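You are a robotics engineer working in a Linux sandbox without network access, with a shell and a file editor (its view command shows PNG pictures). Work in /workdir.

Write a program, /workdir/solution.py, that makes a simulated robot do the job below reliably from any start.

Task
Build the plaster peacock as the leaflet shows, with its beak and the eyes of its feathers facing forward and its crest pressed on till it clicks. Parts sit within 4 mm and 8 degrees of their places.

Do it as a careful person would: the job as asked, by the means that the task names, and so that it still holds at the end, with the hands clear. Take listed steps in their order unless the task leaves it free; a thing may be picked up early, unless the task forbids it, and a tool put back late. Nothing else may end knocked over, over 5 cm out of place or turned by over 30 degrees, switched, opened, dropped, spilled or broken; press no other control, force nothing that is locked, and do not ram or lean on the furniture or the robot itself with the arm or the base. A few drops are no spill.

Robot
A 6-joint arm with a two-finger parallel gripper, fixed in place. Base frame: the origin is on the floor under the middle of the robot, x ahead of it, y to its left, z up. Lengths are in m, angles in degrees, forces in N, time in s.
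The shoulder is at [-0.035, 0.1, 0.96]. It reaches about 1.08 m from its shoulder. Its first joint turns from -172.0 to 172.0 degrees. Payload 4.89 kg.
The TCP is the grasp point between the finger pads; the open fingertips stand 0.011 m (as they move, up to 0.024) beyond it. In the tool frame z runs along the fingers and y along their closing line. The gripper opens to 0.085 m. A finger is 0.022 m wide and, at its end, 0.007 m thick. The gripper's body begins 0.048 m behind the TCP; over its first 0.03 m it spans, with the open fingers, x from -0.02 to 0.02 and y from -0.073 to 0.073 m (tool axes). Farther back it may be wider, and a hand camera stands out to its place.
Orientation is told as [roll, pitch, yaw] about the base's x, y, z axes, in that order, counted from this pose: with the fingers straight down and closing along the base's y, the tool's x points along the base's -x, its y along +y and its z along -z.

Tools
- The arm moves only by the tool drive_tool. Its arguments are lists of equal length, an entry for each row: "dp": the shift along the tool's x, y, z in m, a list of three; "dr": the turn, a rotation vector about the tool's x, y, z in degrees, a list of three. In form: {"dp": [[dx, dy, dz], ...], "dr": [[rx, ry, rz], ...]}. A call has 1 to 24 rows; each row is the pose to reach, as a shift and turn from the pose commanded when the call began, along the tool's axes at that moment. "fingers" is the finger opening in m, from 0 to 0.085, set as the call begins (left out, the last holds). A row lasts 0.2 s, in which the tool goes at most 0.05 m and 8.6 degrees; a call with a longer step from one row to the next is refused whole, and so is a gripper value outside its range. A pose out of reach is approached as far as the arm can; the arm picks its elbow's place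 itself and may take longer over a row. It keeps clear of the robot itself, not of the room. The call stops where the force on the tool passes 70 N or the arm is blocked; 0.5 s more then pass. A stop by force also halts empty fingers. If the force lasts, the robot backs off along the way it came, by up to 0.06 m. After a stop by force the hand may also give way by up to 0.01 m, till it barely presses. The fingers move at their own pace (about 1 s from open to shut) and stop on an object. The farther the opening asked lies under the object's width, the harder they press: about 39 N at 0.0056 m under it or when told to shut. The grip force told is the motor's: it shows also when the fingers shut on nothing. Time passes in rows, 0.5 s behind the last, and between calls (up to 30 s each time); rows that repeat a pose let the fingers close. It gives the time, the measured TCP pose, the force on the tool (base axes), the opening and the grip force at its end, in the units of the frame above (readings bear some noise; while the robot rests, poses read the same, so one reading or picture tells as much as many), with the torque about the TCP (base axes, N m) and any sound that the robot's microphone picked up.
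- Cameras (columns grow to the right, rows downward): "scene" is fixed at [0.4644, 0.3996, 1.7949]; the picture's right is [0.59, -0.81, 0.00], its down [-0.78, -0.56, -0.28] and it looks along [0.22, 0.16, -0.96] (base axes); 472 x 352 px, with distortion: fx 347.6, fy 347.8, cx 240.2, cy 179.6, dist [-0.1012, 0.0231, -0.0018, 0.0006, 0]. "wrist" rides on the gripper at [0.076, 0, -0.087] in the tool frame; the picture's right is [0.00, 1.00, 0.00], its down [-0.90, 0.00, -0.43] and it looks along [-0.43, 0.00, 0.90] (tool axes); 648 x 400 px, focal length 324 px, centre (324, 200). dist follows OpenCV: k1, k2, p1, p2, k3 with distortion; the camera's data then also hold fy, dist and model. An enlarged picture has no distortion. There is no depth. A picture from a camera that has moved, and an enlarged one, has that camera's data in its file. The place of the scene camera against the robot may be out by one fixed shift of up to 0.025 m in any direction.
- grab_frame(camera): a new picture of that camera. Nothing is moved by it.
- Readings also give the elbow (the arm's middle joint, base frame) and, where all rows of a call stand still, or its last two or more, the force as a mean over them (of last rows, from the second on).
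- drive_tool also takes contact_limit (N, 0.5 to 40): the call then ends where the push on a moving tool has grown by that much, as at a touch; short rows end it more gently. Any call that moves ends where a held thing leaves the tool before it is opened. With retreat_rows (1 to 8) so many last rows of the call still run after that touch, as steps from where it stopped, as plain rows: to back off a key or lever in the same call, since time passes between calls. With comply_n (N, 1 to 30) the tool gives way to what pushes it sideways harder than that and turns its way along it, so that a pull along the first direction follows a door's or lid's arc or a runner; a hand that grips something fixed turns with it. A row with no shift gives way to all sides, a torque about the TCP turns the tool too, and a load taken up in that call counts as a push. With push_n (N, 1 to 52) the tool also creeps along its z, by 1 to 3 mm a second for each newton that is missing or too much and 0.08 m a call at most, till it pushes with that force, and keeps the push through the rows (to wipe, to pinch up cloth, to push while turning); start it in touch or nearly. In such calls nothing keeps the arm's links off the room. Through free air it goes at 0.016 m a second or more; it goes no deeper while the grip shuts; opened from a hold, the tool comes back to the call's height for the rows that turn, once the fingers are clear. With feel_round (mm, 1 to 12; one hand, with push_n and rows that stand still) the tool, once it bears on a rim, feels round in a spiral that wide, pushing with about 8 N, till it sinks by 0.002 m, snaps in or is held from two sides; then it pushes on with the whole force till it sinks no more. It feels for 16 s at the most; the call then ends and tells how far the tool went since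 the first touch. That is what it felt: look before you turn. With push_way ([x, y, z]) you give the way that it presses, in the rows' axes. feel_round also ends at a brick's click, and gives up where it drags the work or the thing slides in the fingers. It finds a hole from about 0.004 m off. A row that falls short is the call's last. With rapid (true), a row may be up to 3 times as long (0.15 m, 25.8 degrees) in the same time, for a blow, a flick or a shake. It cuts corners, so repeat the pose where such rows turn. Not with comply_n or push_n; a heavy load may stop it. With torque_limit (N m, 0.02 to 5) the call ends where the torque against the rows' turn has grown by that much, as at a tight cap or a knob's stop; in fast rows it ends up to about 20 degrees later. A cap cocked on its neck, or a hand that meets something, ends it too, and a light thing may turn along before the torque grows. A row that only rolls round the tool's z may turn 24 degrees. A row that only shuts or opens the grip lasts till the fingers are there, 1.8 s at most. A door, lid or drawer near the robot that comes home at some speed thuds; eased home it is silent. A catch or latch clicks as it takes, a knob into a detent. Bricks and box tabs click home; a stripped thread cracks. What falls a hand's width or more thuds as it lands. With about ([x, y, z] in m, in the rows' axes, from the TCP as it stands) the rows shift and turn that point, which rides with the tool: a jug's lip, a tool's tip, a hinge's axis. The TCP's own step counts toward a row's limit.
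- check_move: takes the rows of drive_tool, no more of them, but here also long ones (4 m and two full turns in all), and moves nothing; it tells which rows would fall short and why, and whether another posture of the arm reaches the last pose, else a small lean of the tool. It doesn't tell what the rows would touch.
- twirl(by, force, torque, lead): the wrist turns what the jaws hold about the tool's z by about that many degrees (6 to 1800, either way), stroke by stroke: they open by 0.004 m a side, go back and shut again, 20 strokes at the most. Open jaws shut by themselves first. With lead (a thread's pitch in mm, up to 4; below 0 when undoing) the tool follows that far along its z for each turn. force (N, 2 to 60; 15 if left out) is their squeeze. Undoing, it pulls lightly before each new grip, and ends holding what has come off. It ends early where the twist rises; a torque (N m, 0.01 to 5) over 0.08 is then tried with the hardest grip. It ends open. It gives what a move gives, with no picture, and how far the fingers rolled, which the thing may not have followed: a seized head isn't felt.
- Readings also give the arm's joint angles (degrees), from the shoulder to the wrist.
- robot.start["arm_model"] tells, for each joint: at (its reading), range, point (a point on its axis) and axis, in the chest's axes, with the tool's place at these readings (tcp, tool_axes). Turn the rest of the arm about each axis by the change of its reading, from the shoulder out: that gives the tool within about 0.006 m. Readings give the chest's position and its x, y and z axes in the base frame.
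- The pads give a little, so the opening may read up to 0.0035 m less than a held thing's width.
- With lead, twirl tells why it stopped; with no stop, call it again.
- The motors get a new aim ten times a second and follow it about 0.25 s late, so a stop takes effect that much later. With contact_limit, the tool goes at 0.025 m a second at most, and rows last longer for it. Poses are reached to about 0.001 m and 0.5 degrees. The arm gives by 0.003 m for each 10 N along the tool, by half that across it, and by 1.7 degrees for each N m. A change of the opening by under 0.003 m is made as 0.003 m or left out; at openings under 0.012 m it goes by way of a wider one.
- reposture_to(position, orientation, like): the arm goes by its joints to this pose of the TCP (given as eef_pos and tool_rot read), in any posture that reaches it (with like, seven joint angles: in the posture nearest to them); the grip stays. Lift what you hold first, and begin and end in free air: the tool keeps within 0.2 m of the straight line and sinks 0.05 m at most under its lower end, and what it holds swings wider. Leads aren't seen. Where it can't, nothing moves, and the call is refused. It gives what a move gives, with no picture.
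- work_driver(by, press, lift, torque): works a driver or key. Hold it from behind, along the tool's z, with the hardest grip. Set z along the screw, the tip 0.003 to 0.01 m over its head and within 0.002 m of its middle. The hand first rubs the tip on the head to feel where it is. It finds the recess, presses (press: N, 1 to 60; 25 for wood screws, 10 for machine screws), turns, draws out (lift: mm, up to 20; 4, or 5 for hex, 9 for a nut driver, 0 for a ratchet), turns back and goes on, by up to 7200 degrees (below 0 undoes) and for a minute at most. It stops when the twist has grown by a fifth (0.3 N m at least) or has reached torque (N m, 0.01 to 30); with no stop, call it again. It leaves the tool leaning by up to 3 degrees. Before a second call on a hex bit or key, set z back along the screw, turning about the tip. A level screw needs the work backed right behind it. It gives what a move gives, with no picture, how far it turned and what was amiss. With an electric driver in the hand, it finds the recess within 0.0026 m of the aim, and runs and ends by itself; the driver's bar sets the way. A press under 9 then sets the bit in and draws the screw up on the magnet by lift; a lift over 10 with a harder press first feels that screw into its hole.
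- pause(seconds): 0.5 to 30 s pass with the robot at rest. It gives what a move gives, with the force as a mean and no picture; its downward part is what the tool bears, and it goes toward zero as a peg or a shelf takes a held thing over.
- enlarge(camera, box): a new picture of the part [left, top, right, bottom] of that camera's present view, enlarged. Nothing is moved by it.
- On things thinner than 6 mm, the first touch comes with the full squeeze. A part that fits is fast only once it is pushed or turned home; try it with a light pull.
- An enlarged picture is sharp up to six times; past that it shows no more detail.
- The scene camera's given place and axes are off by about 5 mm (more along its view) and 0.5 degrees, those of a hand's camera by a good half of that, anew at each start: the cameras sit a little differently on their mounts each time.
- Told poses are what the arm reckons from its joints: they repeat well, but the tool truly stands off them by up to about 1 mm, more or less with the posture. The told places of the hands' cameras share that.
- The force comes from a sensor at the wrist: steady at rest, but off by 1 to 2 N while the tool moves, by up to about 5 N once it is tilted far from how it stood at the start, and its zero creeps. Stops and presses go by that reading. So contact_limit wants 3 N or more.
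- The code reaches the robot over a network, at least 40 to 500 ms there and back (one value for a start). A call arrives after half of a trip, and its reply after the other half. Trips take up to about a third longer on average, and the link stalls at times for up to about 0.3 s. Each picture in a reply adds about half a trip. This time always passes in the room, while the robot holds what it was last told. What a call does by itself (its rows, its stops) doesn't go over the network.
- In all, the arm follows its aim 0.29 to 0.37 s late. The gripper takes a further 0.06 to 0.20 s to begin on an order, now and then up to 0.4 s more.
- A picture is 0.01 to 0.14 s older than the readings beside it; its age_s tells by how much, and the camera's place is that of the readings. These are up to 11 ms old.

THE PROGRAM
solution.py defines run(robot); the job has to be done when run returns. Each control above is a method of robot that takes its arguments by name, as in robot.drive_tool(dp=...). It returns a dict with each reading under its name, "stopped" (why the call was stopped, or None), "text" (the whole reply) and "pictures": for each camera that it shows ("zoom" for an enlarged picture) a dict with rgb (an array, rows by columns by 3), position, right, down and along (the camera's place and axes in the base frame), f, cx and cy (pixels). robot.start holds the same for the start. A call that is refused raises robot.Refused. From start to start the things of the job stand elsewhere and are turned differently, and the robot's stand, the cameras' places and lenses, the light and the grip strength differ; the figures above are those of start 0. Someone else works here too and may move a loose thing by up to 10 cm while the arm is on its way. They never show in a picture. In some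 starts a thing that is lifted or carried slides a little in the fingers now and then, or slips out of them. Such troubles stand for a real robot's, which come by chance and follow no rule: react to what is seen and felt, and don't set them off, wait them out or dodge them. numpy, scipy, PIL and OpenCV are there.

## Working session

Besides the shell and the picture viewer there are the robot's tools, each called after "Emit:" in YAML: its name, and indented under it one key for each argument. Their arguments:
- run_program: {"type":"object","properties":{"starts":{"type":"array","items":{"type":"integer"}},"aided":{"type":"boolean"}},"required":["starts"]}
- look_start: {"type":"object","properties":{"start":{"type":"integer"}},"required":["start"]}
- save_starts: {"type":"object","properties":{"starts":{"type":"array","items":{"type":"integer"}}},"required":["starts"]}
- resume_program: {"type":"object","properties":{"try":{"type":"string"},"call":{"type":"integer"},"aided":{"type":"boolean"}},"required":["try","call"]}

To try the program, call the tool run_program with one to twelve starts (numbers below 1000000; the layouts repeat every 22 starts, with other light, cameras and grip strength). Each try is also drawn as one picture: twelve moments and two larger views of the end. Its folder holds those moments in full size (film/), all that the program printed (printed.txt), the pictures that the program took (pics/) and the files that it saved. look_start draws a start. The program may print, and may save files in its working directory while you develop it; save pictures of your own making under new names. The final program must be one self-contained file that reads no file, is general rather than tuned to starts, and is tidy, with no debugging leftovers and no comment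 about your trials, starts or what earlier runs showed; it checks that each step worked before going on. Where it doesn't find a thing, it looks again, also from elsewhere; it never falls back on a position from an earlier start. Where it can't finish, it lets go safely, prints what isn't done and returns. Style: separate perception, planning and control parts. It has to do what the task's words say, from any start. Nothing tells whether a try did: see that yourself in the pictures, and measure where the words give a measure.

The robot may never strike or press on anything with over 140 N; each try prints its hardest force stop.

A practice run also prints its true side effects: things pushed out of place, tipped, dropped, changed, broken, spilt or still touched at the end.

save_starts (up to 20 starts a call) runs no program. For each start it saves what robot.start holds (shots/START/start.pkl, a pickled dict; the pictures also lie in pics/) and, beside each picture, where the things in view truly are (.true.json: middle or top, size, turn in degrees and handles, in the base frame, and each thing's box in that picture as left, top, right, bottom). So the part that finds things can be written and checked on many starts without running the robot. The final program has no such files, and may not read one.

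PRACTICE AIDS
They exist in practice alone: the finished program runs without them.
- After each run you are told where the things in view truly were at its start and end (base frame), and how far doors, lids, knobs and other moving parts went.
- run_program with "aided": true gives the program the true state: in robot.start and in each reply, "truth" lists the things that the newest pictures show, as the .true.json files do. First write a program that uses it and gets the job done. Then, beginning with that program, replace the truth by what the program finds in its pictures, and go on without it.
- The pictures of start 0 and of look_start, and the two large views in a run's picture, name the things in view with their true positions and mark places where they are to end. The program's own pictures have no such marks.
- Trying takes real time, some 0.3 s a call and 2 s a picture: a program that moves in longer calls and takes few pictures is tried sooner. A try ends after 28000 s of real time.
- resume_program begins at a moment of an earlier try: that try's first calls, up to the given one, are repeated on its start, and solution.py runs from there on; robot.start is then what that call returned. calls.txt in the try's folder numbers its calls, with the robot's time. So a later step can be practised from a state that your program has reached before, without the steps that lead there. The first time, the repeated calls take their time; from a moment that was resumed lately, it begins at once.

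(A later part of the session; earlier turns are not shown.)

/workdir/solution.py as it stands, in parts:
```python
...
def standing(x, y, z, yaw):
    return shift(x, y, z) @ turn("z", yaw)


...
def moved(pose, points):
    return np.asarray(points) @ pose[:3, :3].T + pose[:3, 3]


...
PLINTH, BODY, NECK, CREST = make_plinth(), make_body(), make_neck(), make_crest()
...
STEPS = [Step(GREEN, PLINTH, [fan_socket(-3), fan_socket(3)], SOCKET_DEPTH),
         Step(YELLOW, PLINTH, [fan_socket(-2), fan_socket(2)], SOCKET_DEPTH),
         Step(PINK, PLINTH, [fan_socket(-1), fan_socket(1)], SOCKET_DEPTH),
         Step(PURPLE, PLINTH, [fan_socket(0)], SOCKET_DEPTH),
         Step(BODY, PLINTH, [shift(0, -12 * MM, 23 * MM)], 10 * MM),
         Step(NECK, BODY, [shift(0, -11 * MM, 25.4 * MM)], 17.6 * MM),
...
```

View /tmp/ends_0.png

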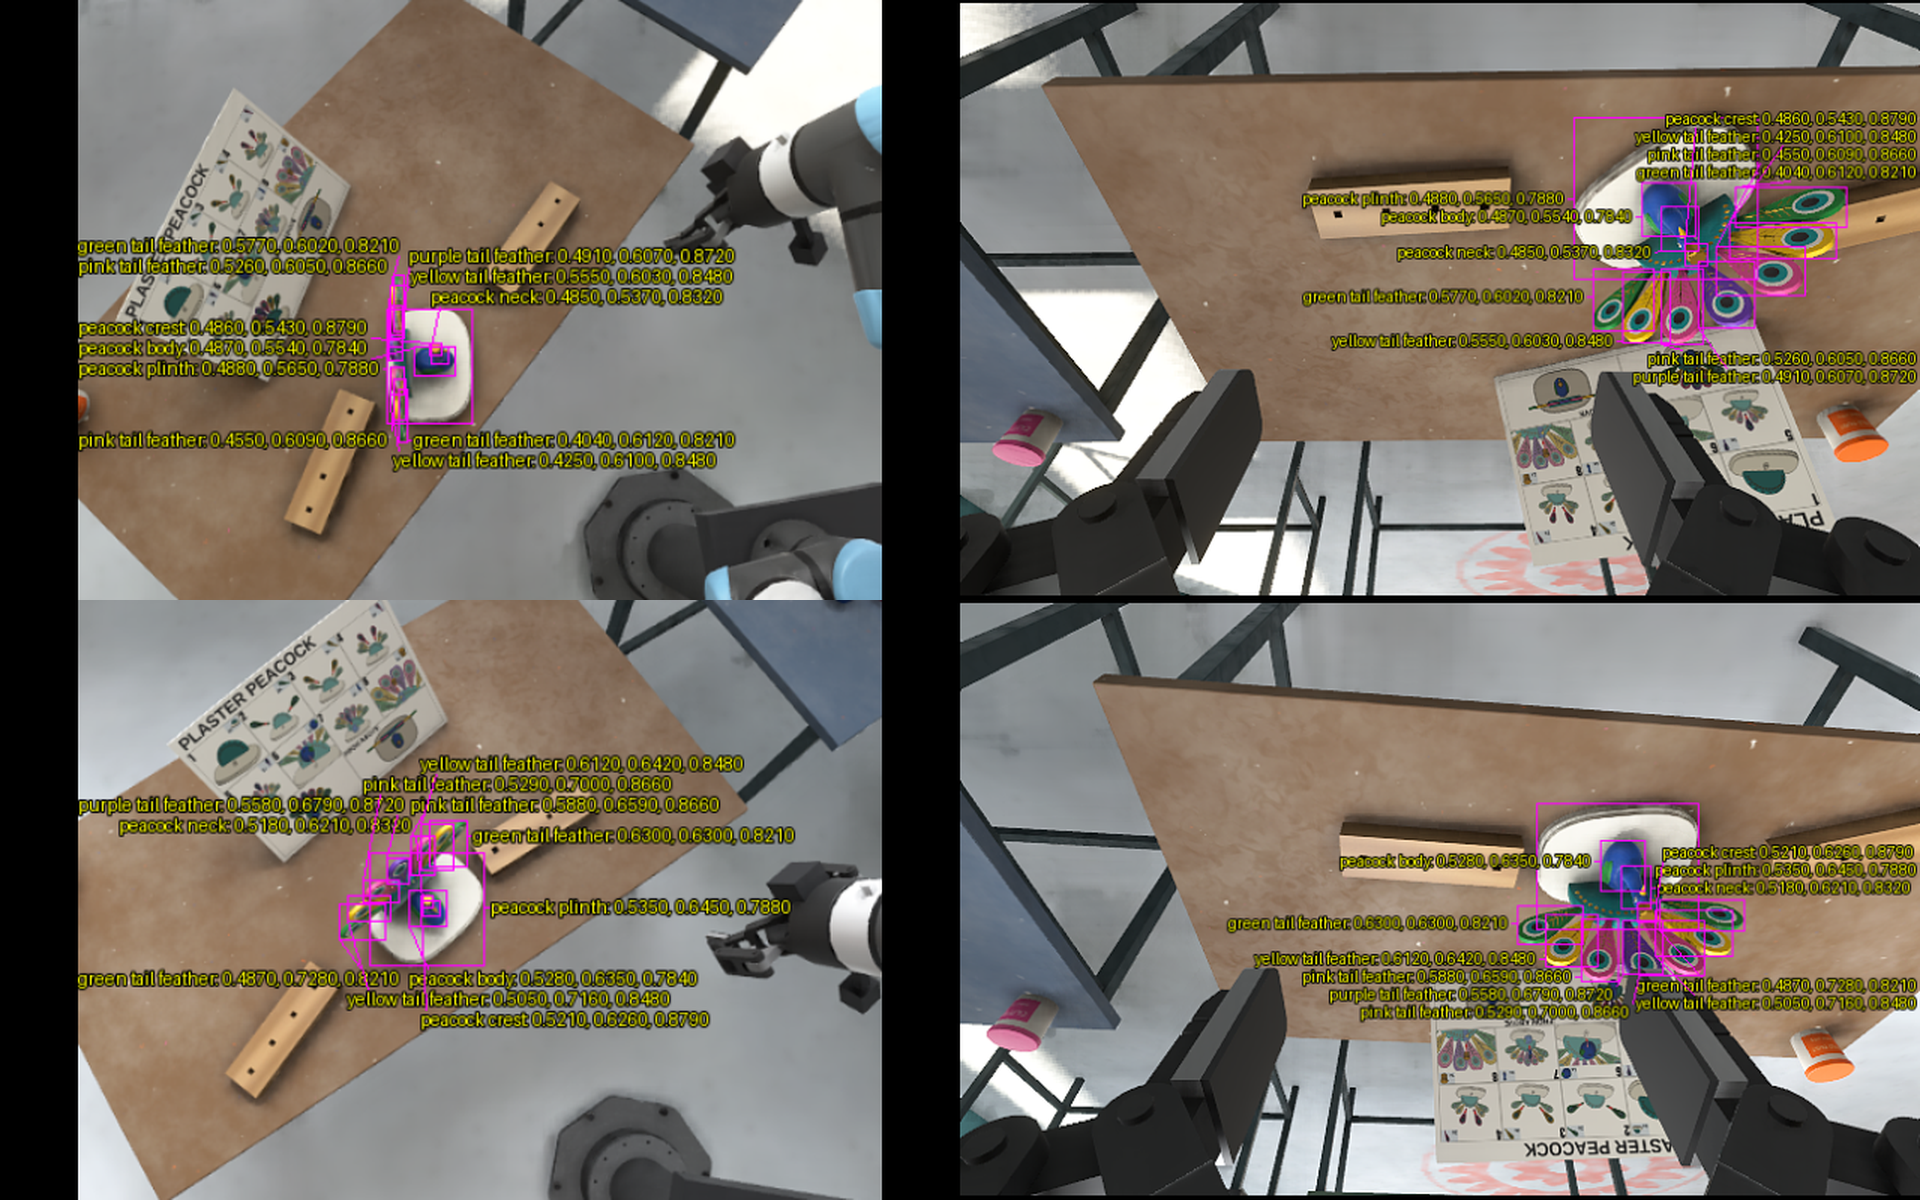

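View /tmp/ends_1.png

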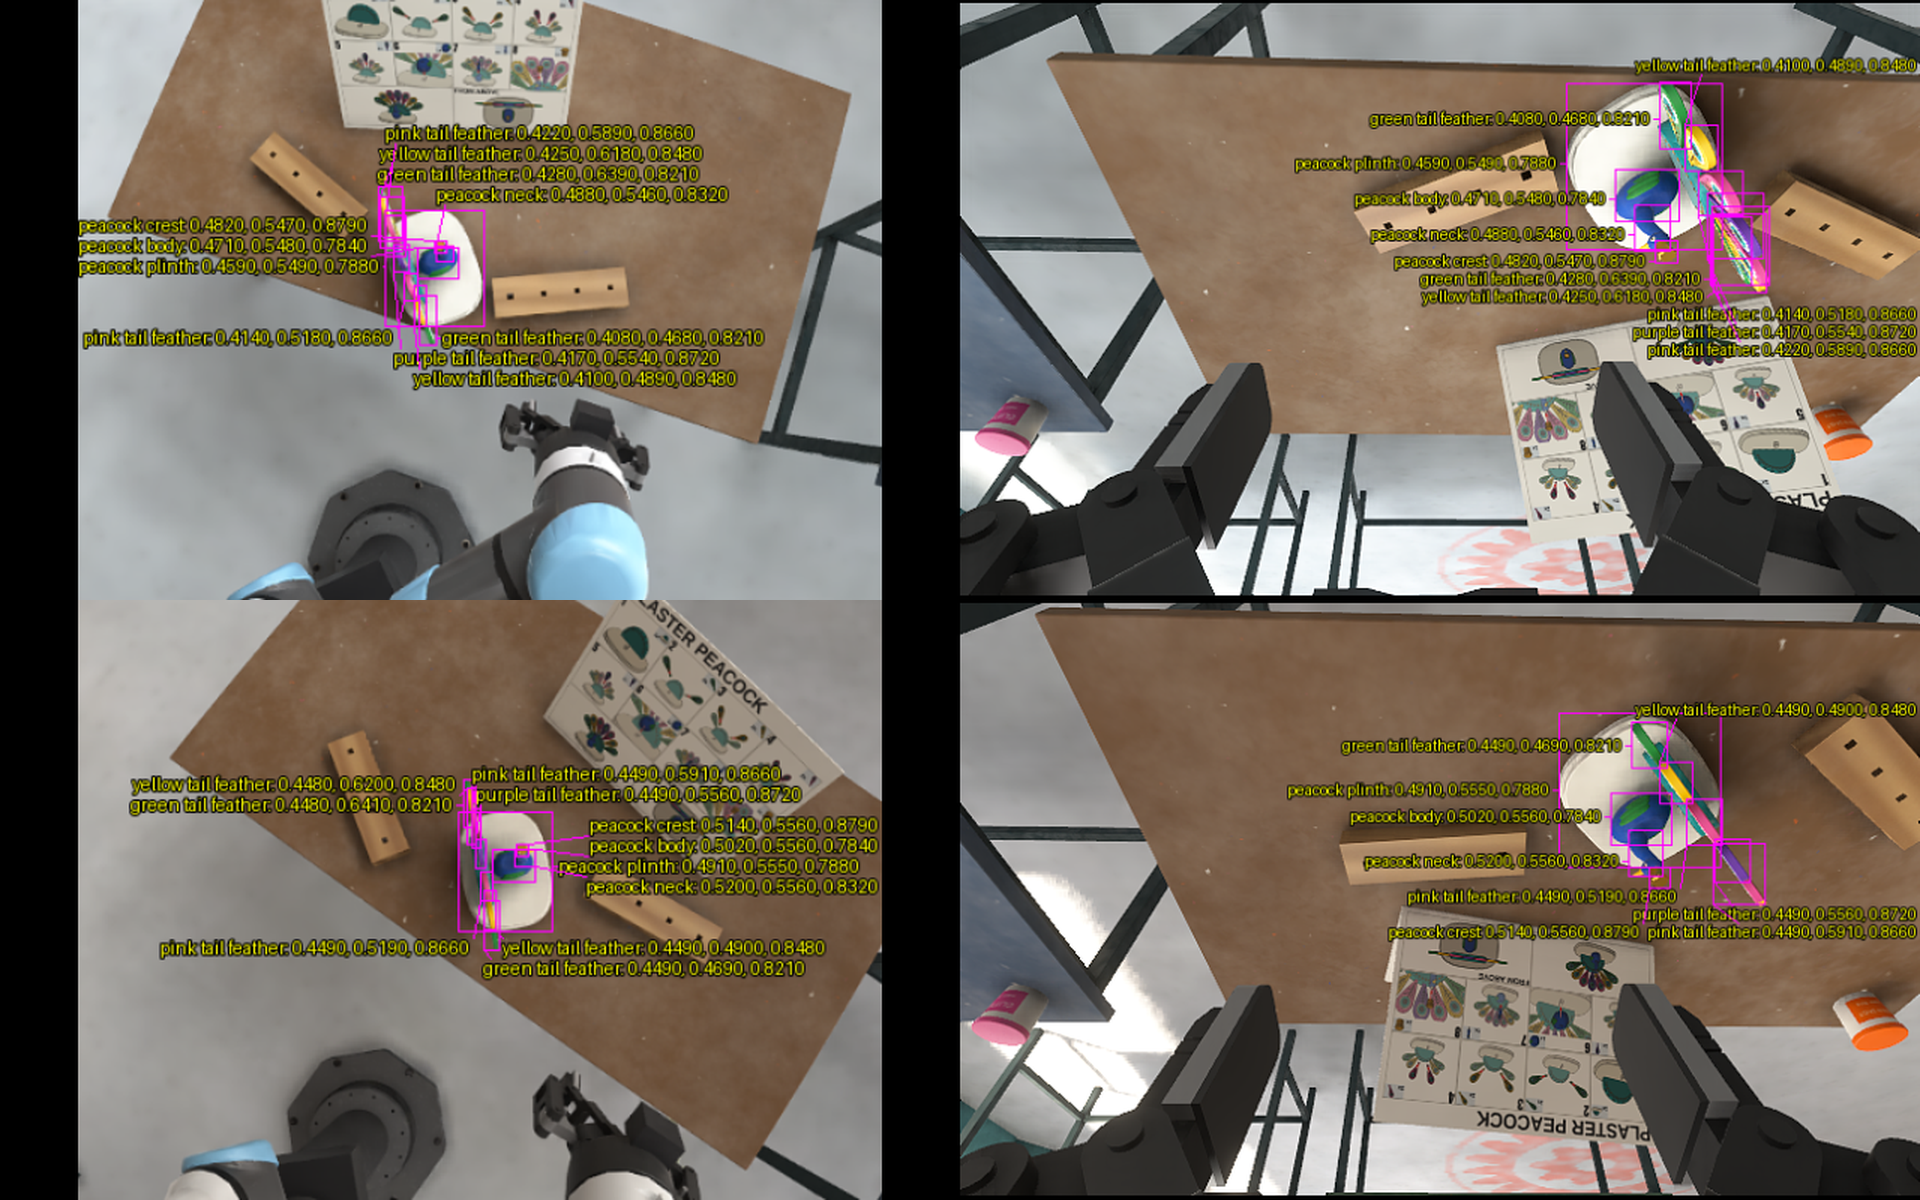

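View /tmp/ends_2.png

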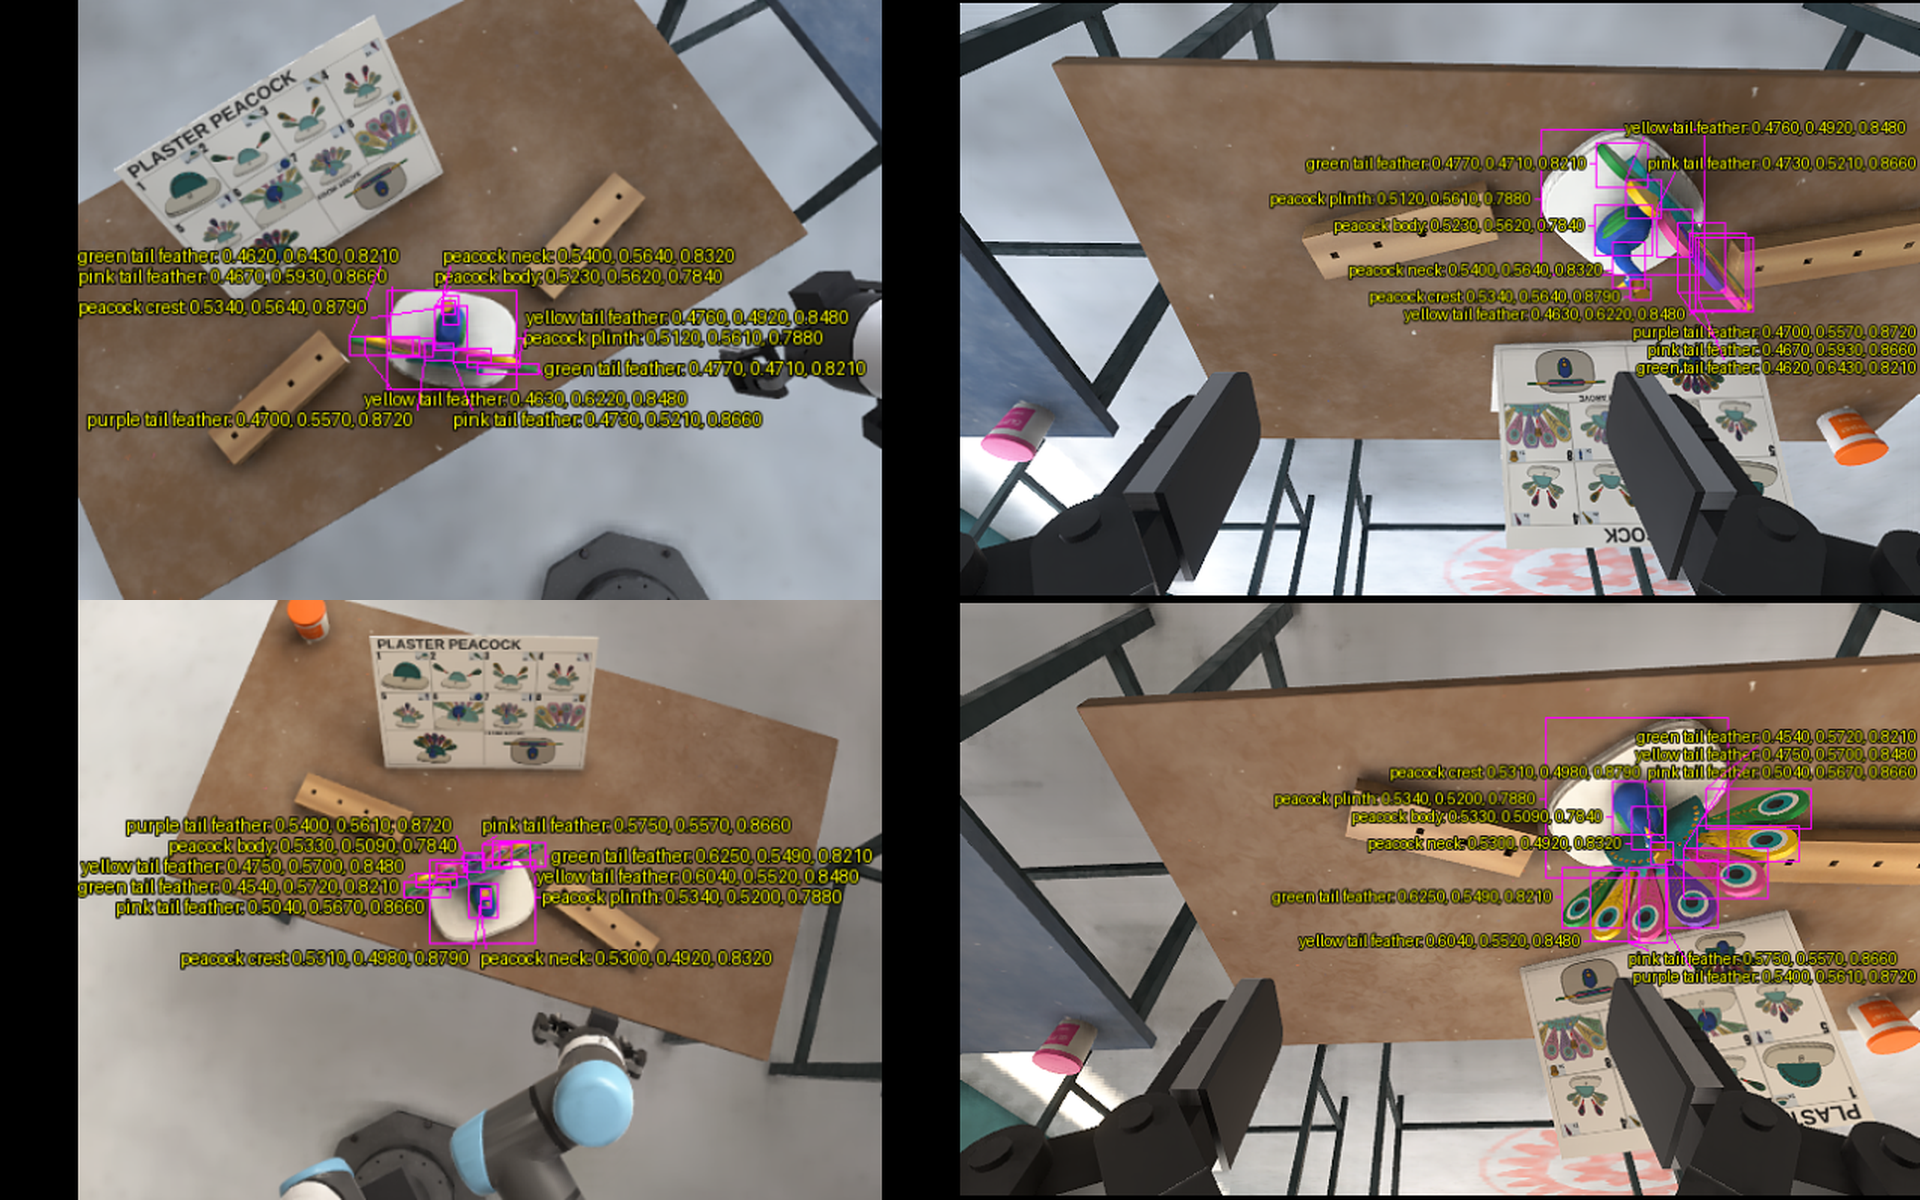

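View /tmp/ends_3.png

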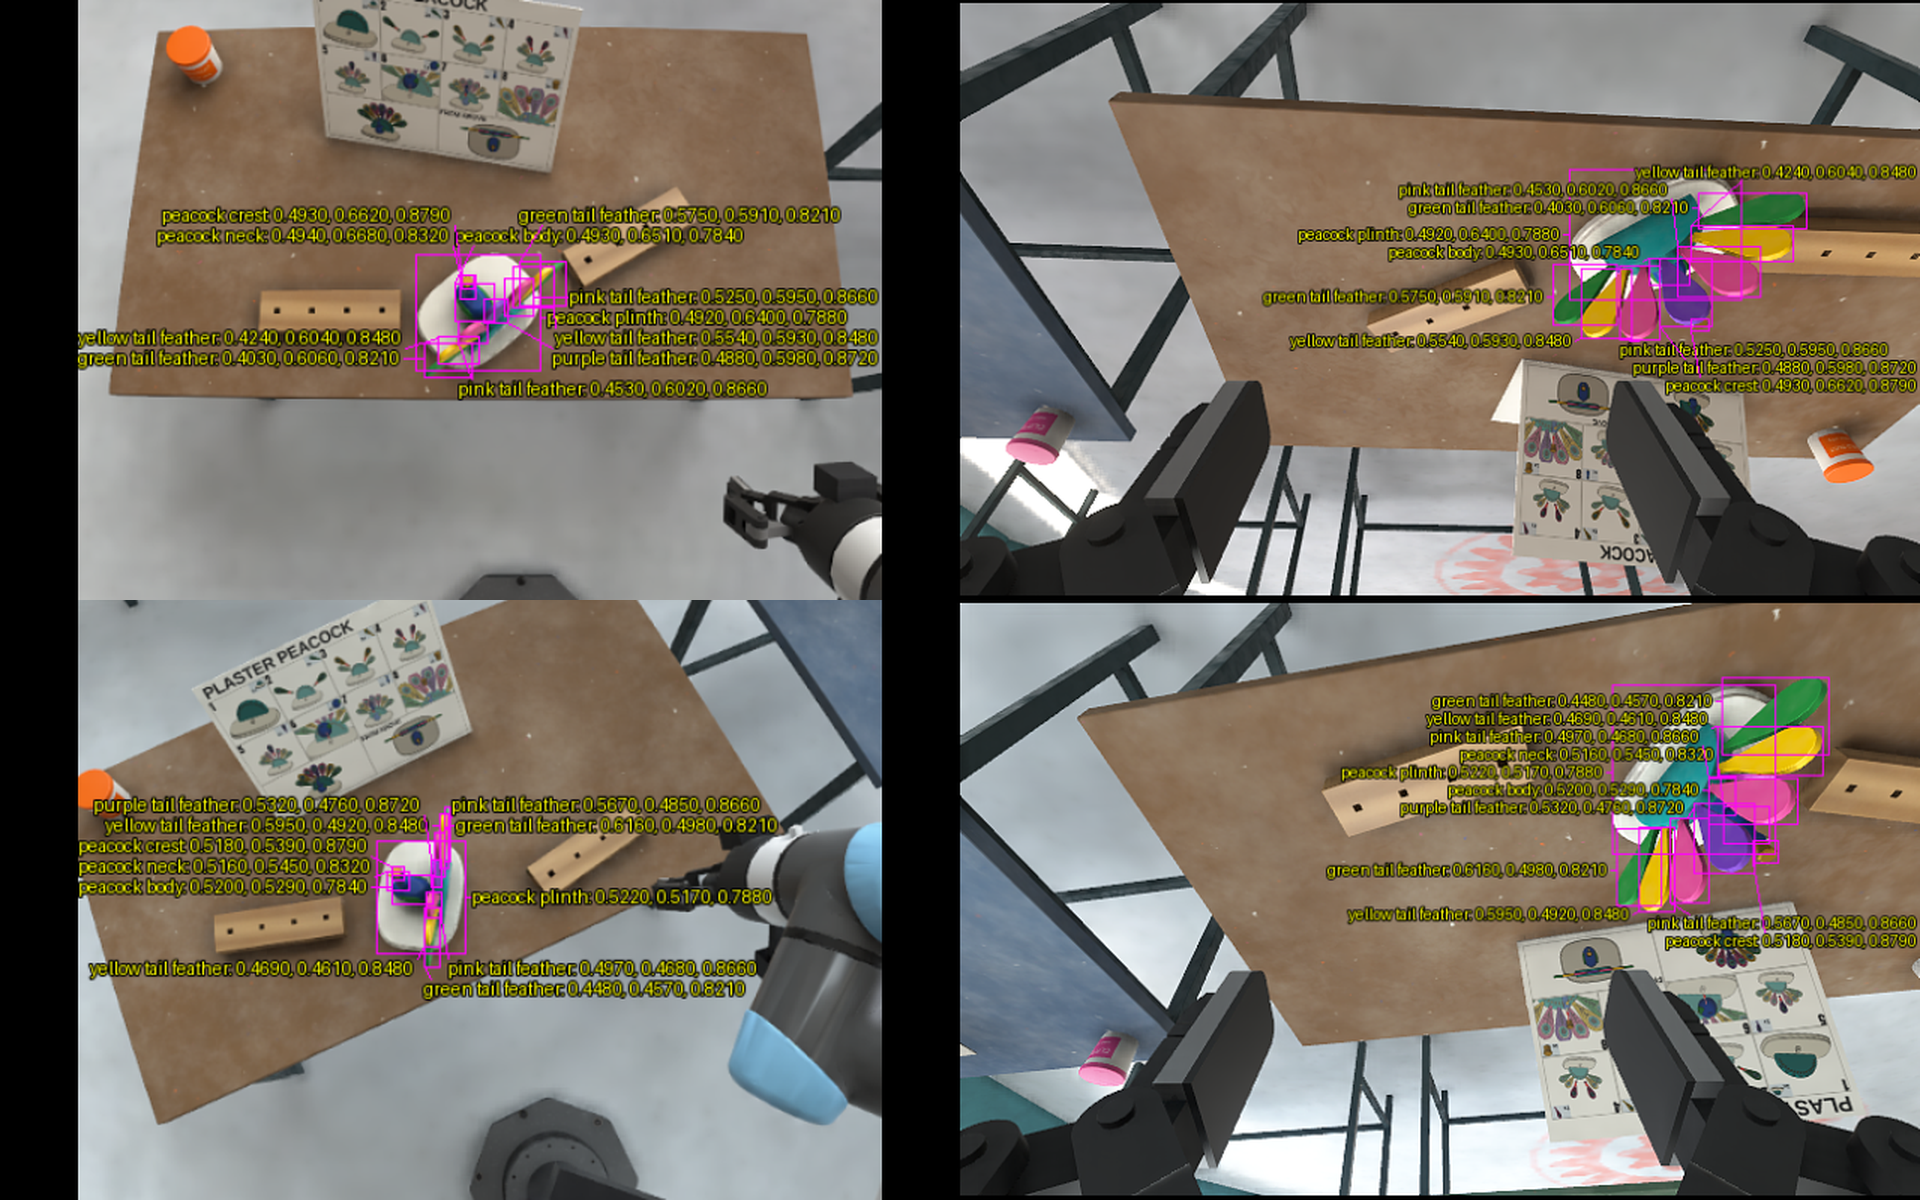

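View /tmp/ends_4.png

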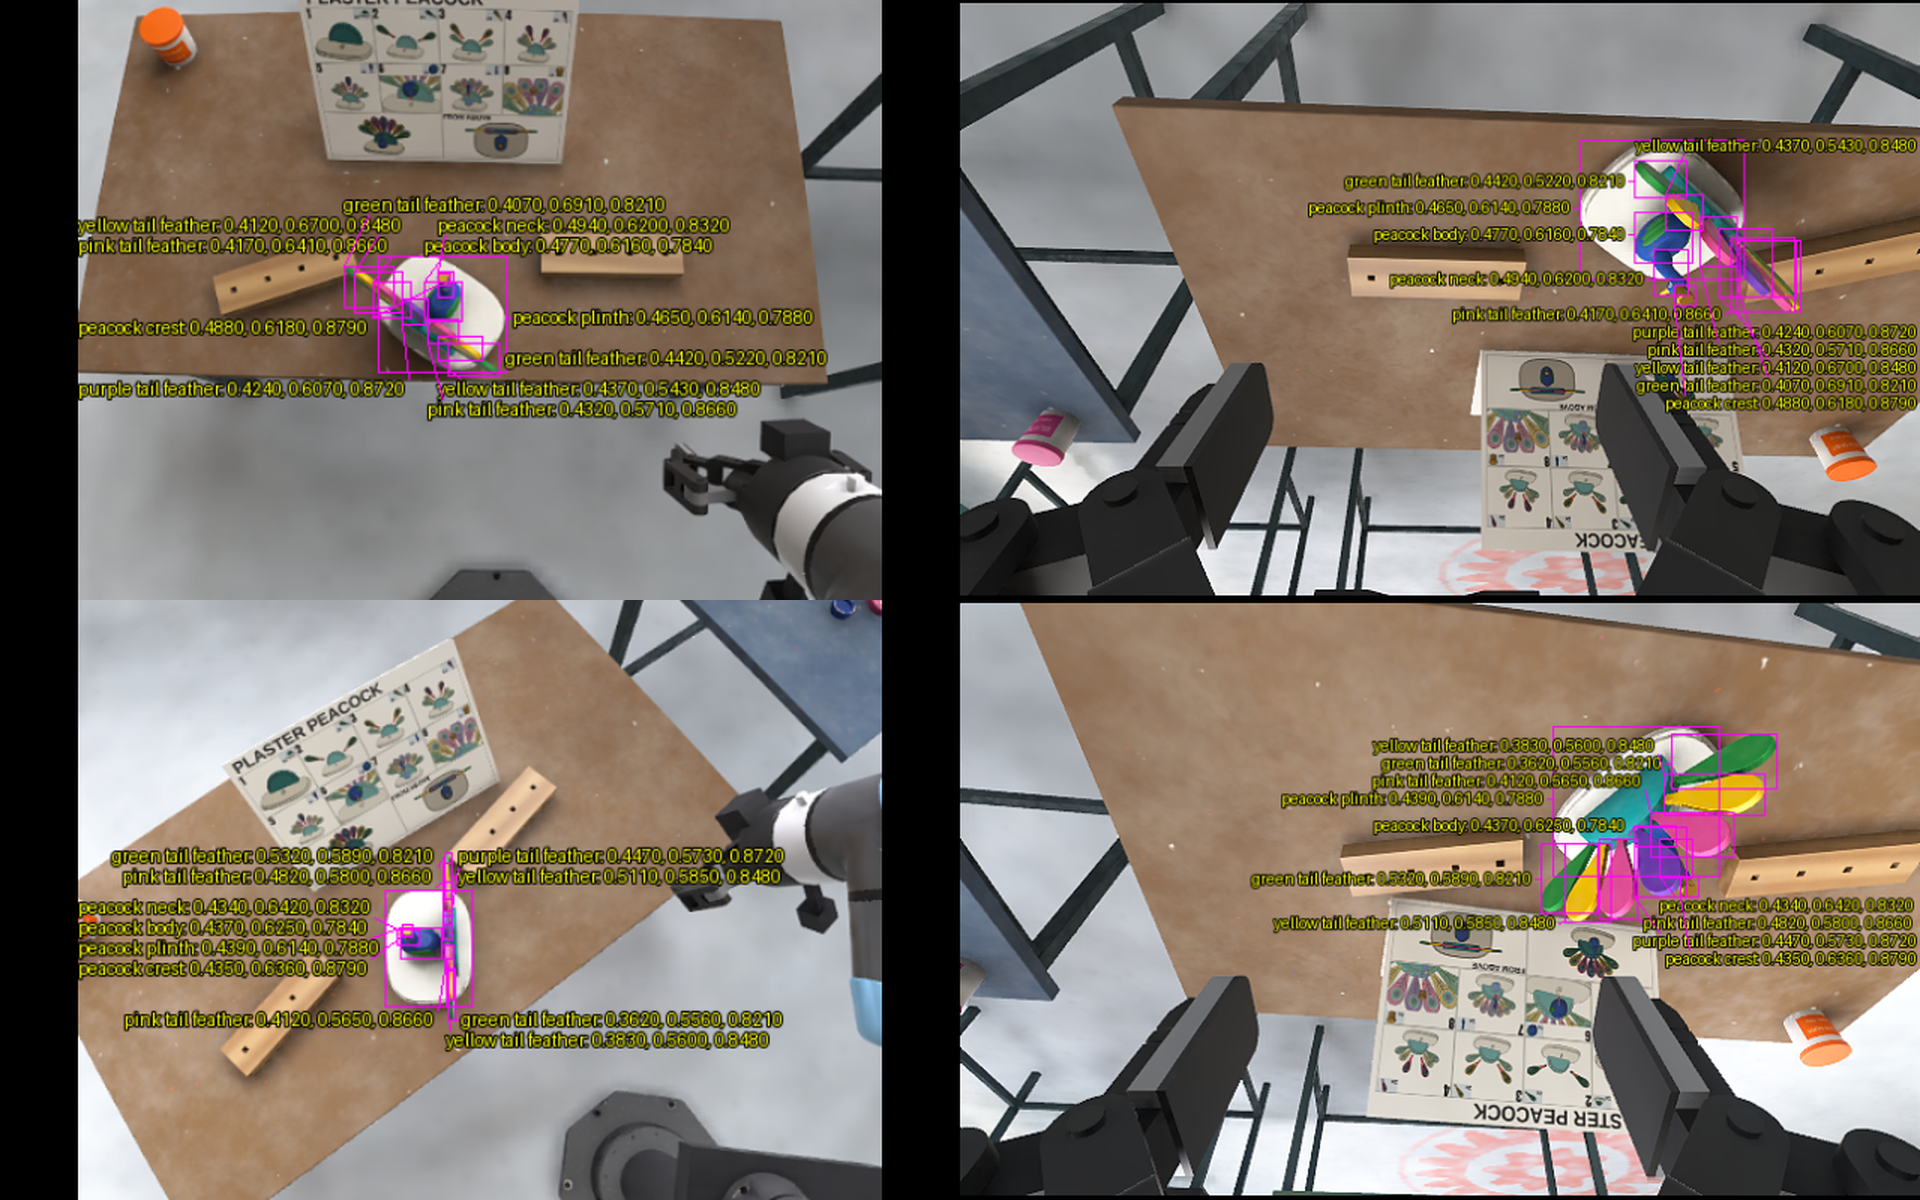

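```bash
cd /workdir && cat > /tmp/end061.py <<'E'
exec(open('/workdir/solution.py').read())
def mid(k):
    p=np.vstack([q.points for q in k.pieces]); return (p.min(0)+p.max(0))/2
Z=dict(green=821,yellow=848,pink=866,purple=872,body=784,neck=832,crest=879)
names='green green yellow yellow pink pink purple body neck crest'.split()
D={
1045:[(488,565),(577,602),(404,612),(555,603),(425,610),(526,605),(455,609),(491,607),(487,554),(485,537),(486,543)],
1046:[(535,645),(630,630),(487,728),(612,642),(505,716),(588,659),(529,700),(558,679),(528,635),(518,621),(521,626)],
1047:[(459,549),(428,639),(408,468),(425,618),(410,489),(422,589),(414,518),(417,554),(471,548),(488,546),(482,547)],
1049:[(491,555),(448,641),(449,469),(448,620),(449,490),(449,591),(449,519),(449,556),(502,556),(520,556),(514,556)],
1050:[(512,561),(462,643),(477,471),(463,622),(476,492),(467,593),(473,521),(470,557),(523,562),(540,564),(534,564)],
1051:[(534,520),(454,572),(625,549),(475,570),(604,552),(504,567),(575,557),(540,561),(533,509),(530,492),(531,498)],
1052:[(492,640),(403,606),(575,591),(424,604),(554,593),(453,602),(525,595),(488,598),(493,651),(494,668),(493,662)],
1053:[(522,517),(448,457),(616,498),(469,461),(595,492),(497,468),(567,485),(532,476),(520,529),(516,545),(518,539)],
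1054:[(465,614),(407,691),(442,522),(412,670),(437,543),(417,641),(432,571),(424,607),(477,616),(494,620),(488,618)],
1055:[(439,614),(532,589),(362,556),(511,585),(383,560),(482,580),(412,565),(447,573),(437,625),(434,642),(435,636)]}
for s,v in D.items():
    seen={}
    for n,p in zip(names,v[1:]): seen.setdefault(n,[]).append(np.array([*p,Z[n]])/1000)
    def errs(yaw):
        poses={PLINTH:standing(v[0][0]/1000,v[0][1]/1000,.74,yaw)}; out=[]
        for st in STEPS:
            n=st.kind.name if st.kind.name!='feather' else st.kind.paint
            for pl in st.places:
                poses[st.kind]=poses[st.host]@pl; m=moved(poses[st.kind],mid(st.kind))
                out.append((n,min(np.linalg.norm(o-m) for o in seen[n])*1000))
        return out
    yaw=min(np.arange(-180,180,.25),key=lambda y:sum(e*e for _,e in errs(y)))
    print(s,'fitted plinth yaw',yaw,' '.join(f'{n[:2]} {e:.1f}' for n,e in errs(yaw)))
E
python /tmp/end061.py; sed -n 2545,2575p solution.py; cmp solution.py /tmp/final_060.py && echo unchanged
```

```text
1045 fitted plinth yaw -3.25 gr 2.6 gr 2.8 ye 2.7 ye 2.0 pi 2.0 pi 2.2 pu 0.8 bo 1.1 ne 1.8 cr 1.2
1046 fitted plinth yaw -34.5 gr 2.7 gr 2.8 ye 2.2 ye 2.5 pi 2.6 pi 2.2 pu 0.7 bo 0.6 ne 0.9 cr 1.0
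1047 fitted plinth yaw 83.5 gr 2.4 gr 2.4 ye 2.4 ye 2.0 pi 2.4 pi 2.1 pu 0.7 bo 0.6 ne 0.7 cr 0.6
1049 fitted plinth yaw 90.25 gr 2.3 gr 2.6 ye 2.2 ye 2.7 pi 2.4 pi 2.7 pu 1.2 bo 1.5 ne 1.1 cr 0.9
1050 fitted plinth yaw 95.25 gr 2.9 gr 2.5 ye 2.7 ye 2.9 pi 2.9 pi 2.5 pu 0.5 bo 1.1 ne 1.2 cr 1.3
1051 fitted plinth yaw -7.75 gr 2.6 gr 2.5 ye 2.5 ye 2.4 pi 2.7 pi 2.2 pu 0.5 bo 1.2 ne 1.0 cr 0.8
1052 fitted plinth yaw 175.25 gr 2.8 gr 2.3 ye 2.9 ye 2.1 pi 3.1 pi 2.3 pu 0.7 bo 1.1 ne 1.2 cr 1.3
1053 fitted plinth yaw -166.25 gr 2.9 gr 2.6 ye 2.2 ye 2.1 pi 2.6 pi 2.4 pu 0.5 bo 1.0 ne 1.1 cr 1.5
1054 fitted plinth yaw 101.25 gr 2.5 gr 2.8 ye 1.6 ye 2.6 pi 2.4 pi 2.3 pu 1.1 bo 0.6 ne 0.9 cr 0.7
1055 fitted plinth yaw -169.0 gr 2.7 gr 2.7 ye 2.5 ye 2.6 pi 2.2 pi 2.7 pu 0.1 bo 1.0 ne 1.0 cr 0.7
    def __init__(self, robot):
        self.scene, self.rig = robot.start["pictures"]["scene"], Rig(robot)
        self.world, self.scout = self.rig.world, Scout(self.rig)
        self.hands = Hands(self.rig, self.scout)
        self.site_ready, self.clearing, self.fumbles = False, None, 0

    def build(self):
        """Tells whether the peacock stands finished and has been looked over."""
        troubles, informed = 0, False
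        for _ in range(self.MOST_ACTIONS):
            try:
                if not informed:
                    self.take_stock()
                    informed = True
                if self.world.open_steps():
                    self.advance(self.world.open_steps()[0])
                    continue
                if not self.rig.arm.clicked:
                    self.hands.press(self.world.one_of(CREST))
                self.scout.inspect(self.world.riders(self.world.one_of(PLINTH)))
                if not self.world.open_steps():
                    return True
                informed = not self.scout.missing()
            except Trouble as trouble:
                print(f"Trouble: {trouble}.")
                troubles, self.fumbles = troubles + 1, self.fumbles + bool(self.rig.held)
                informed = bool(self.rig.held) and (isinstance(trouble, Unclear) or self.fumbles > 2)
                if troubles > self.MOST_TROUBLES:
                    break
        return False

unchanged
```

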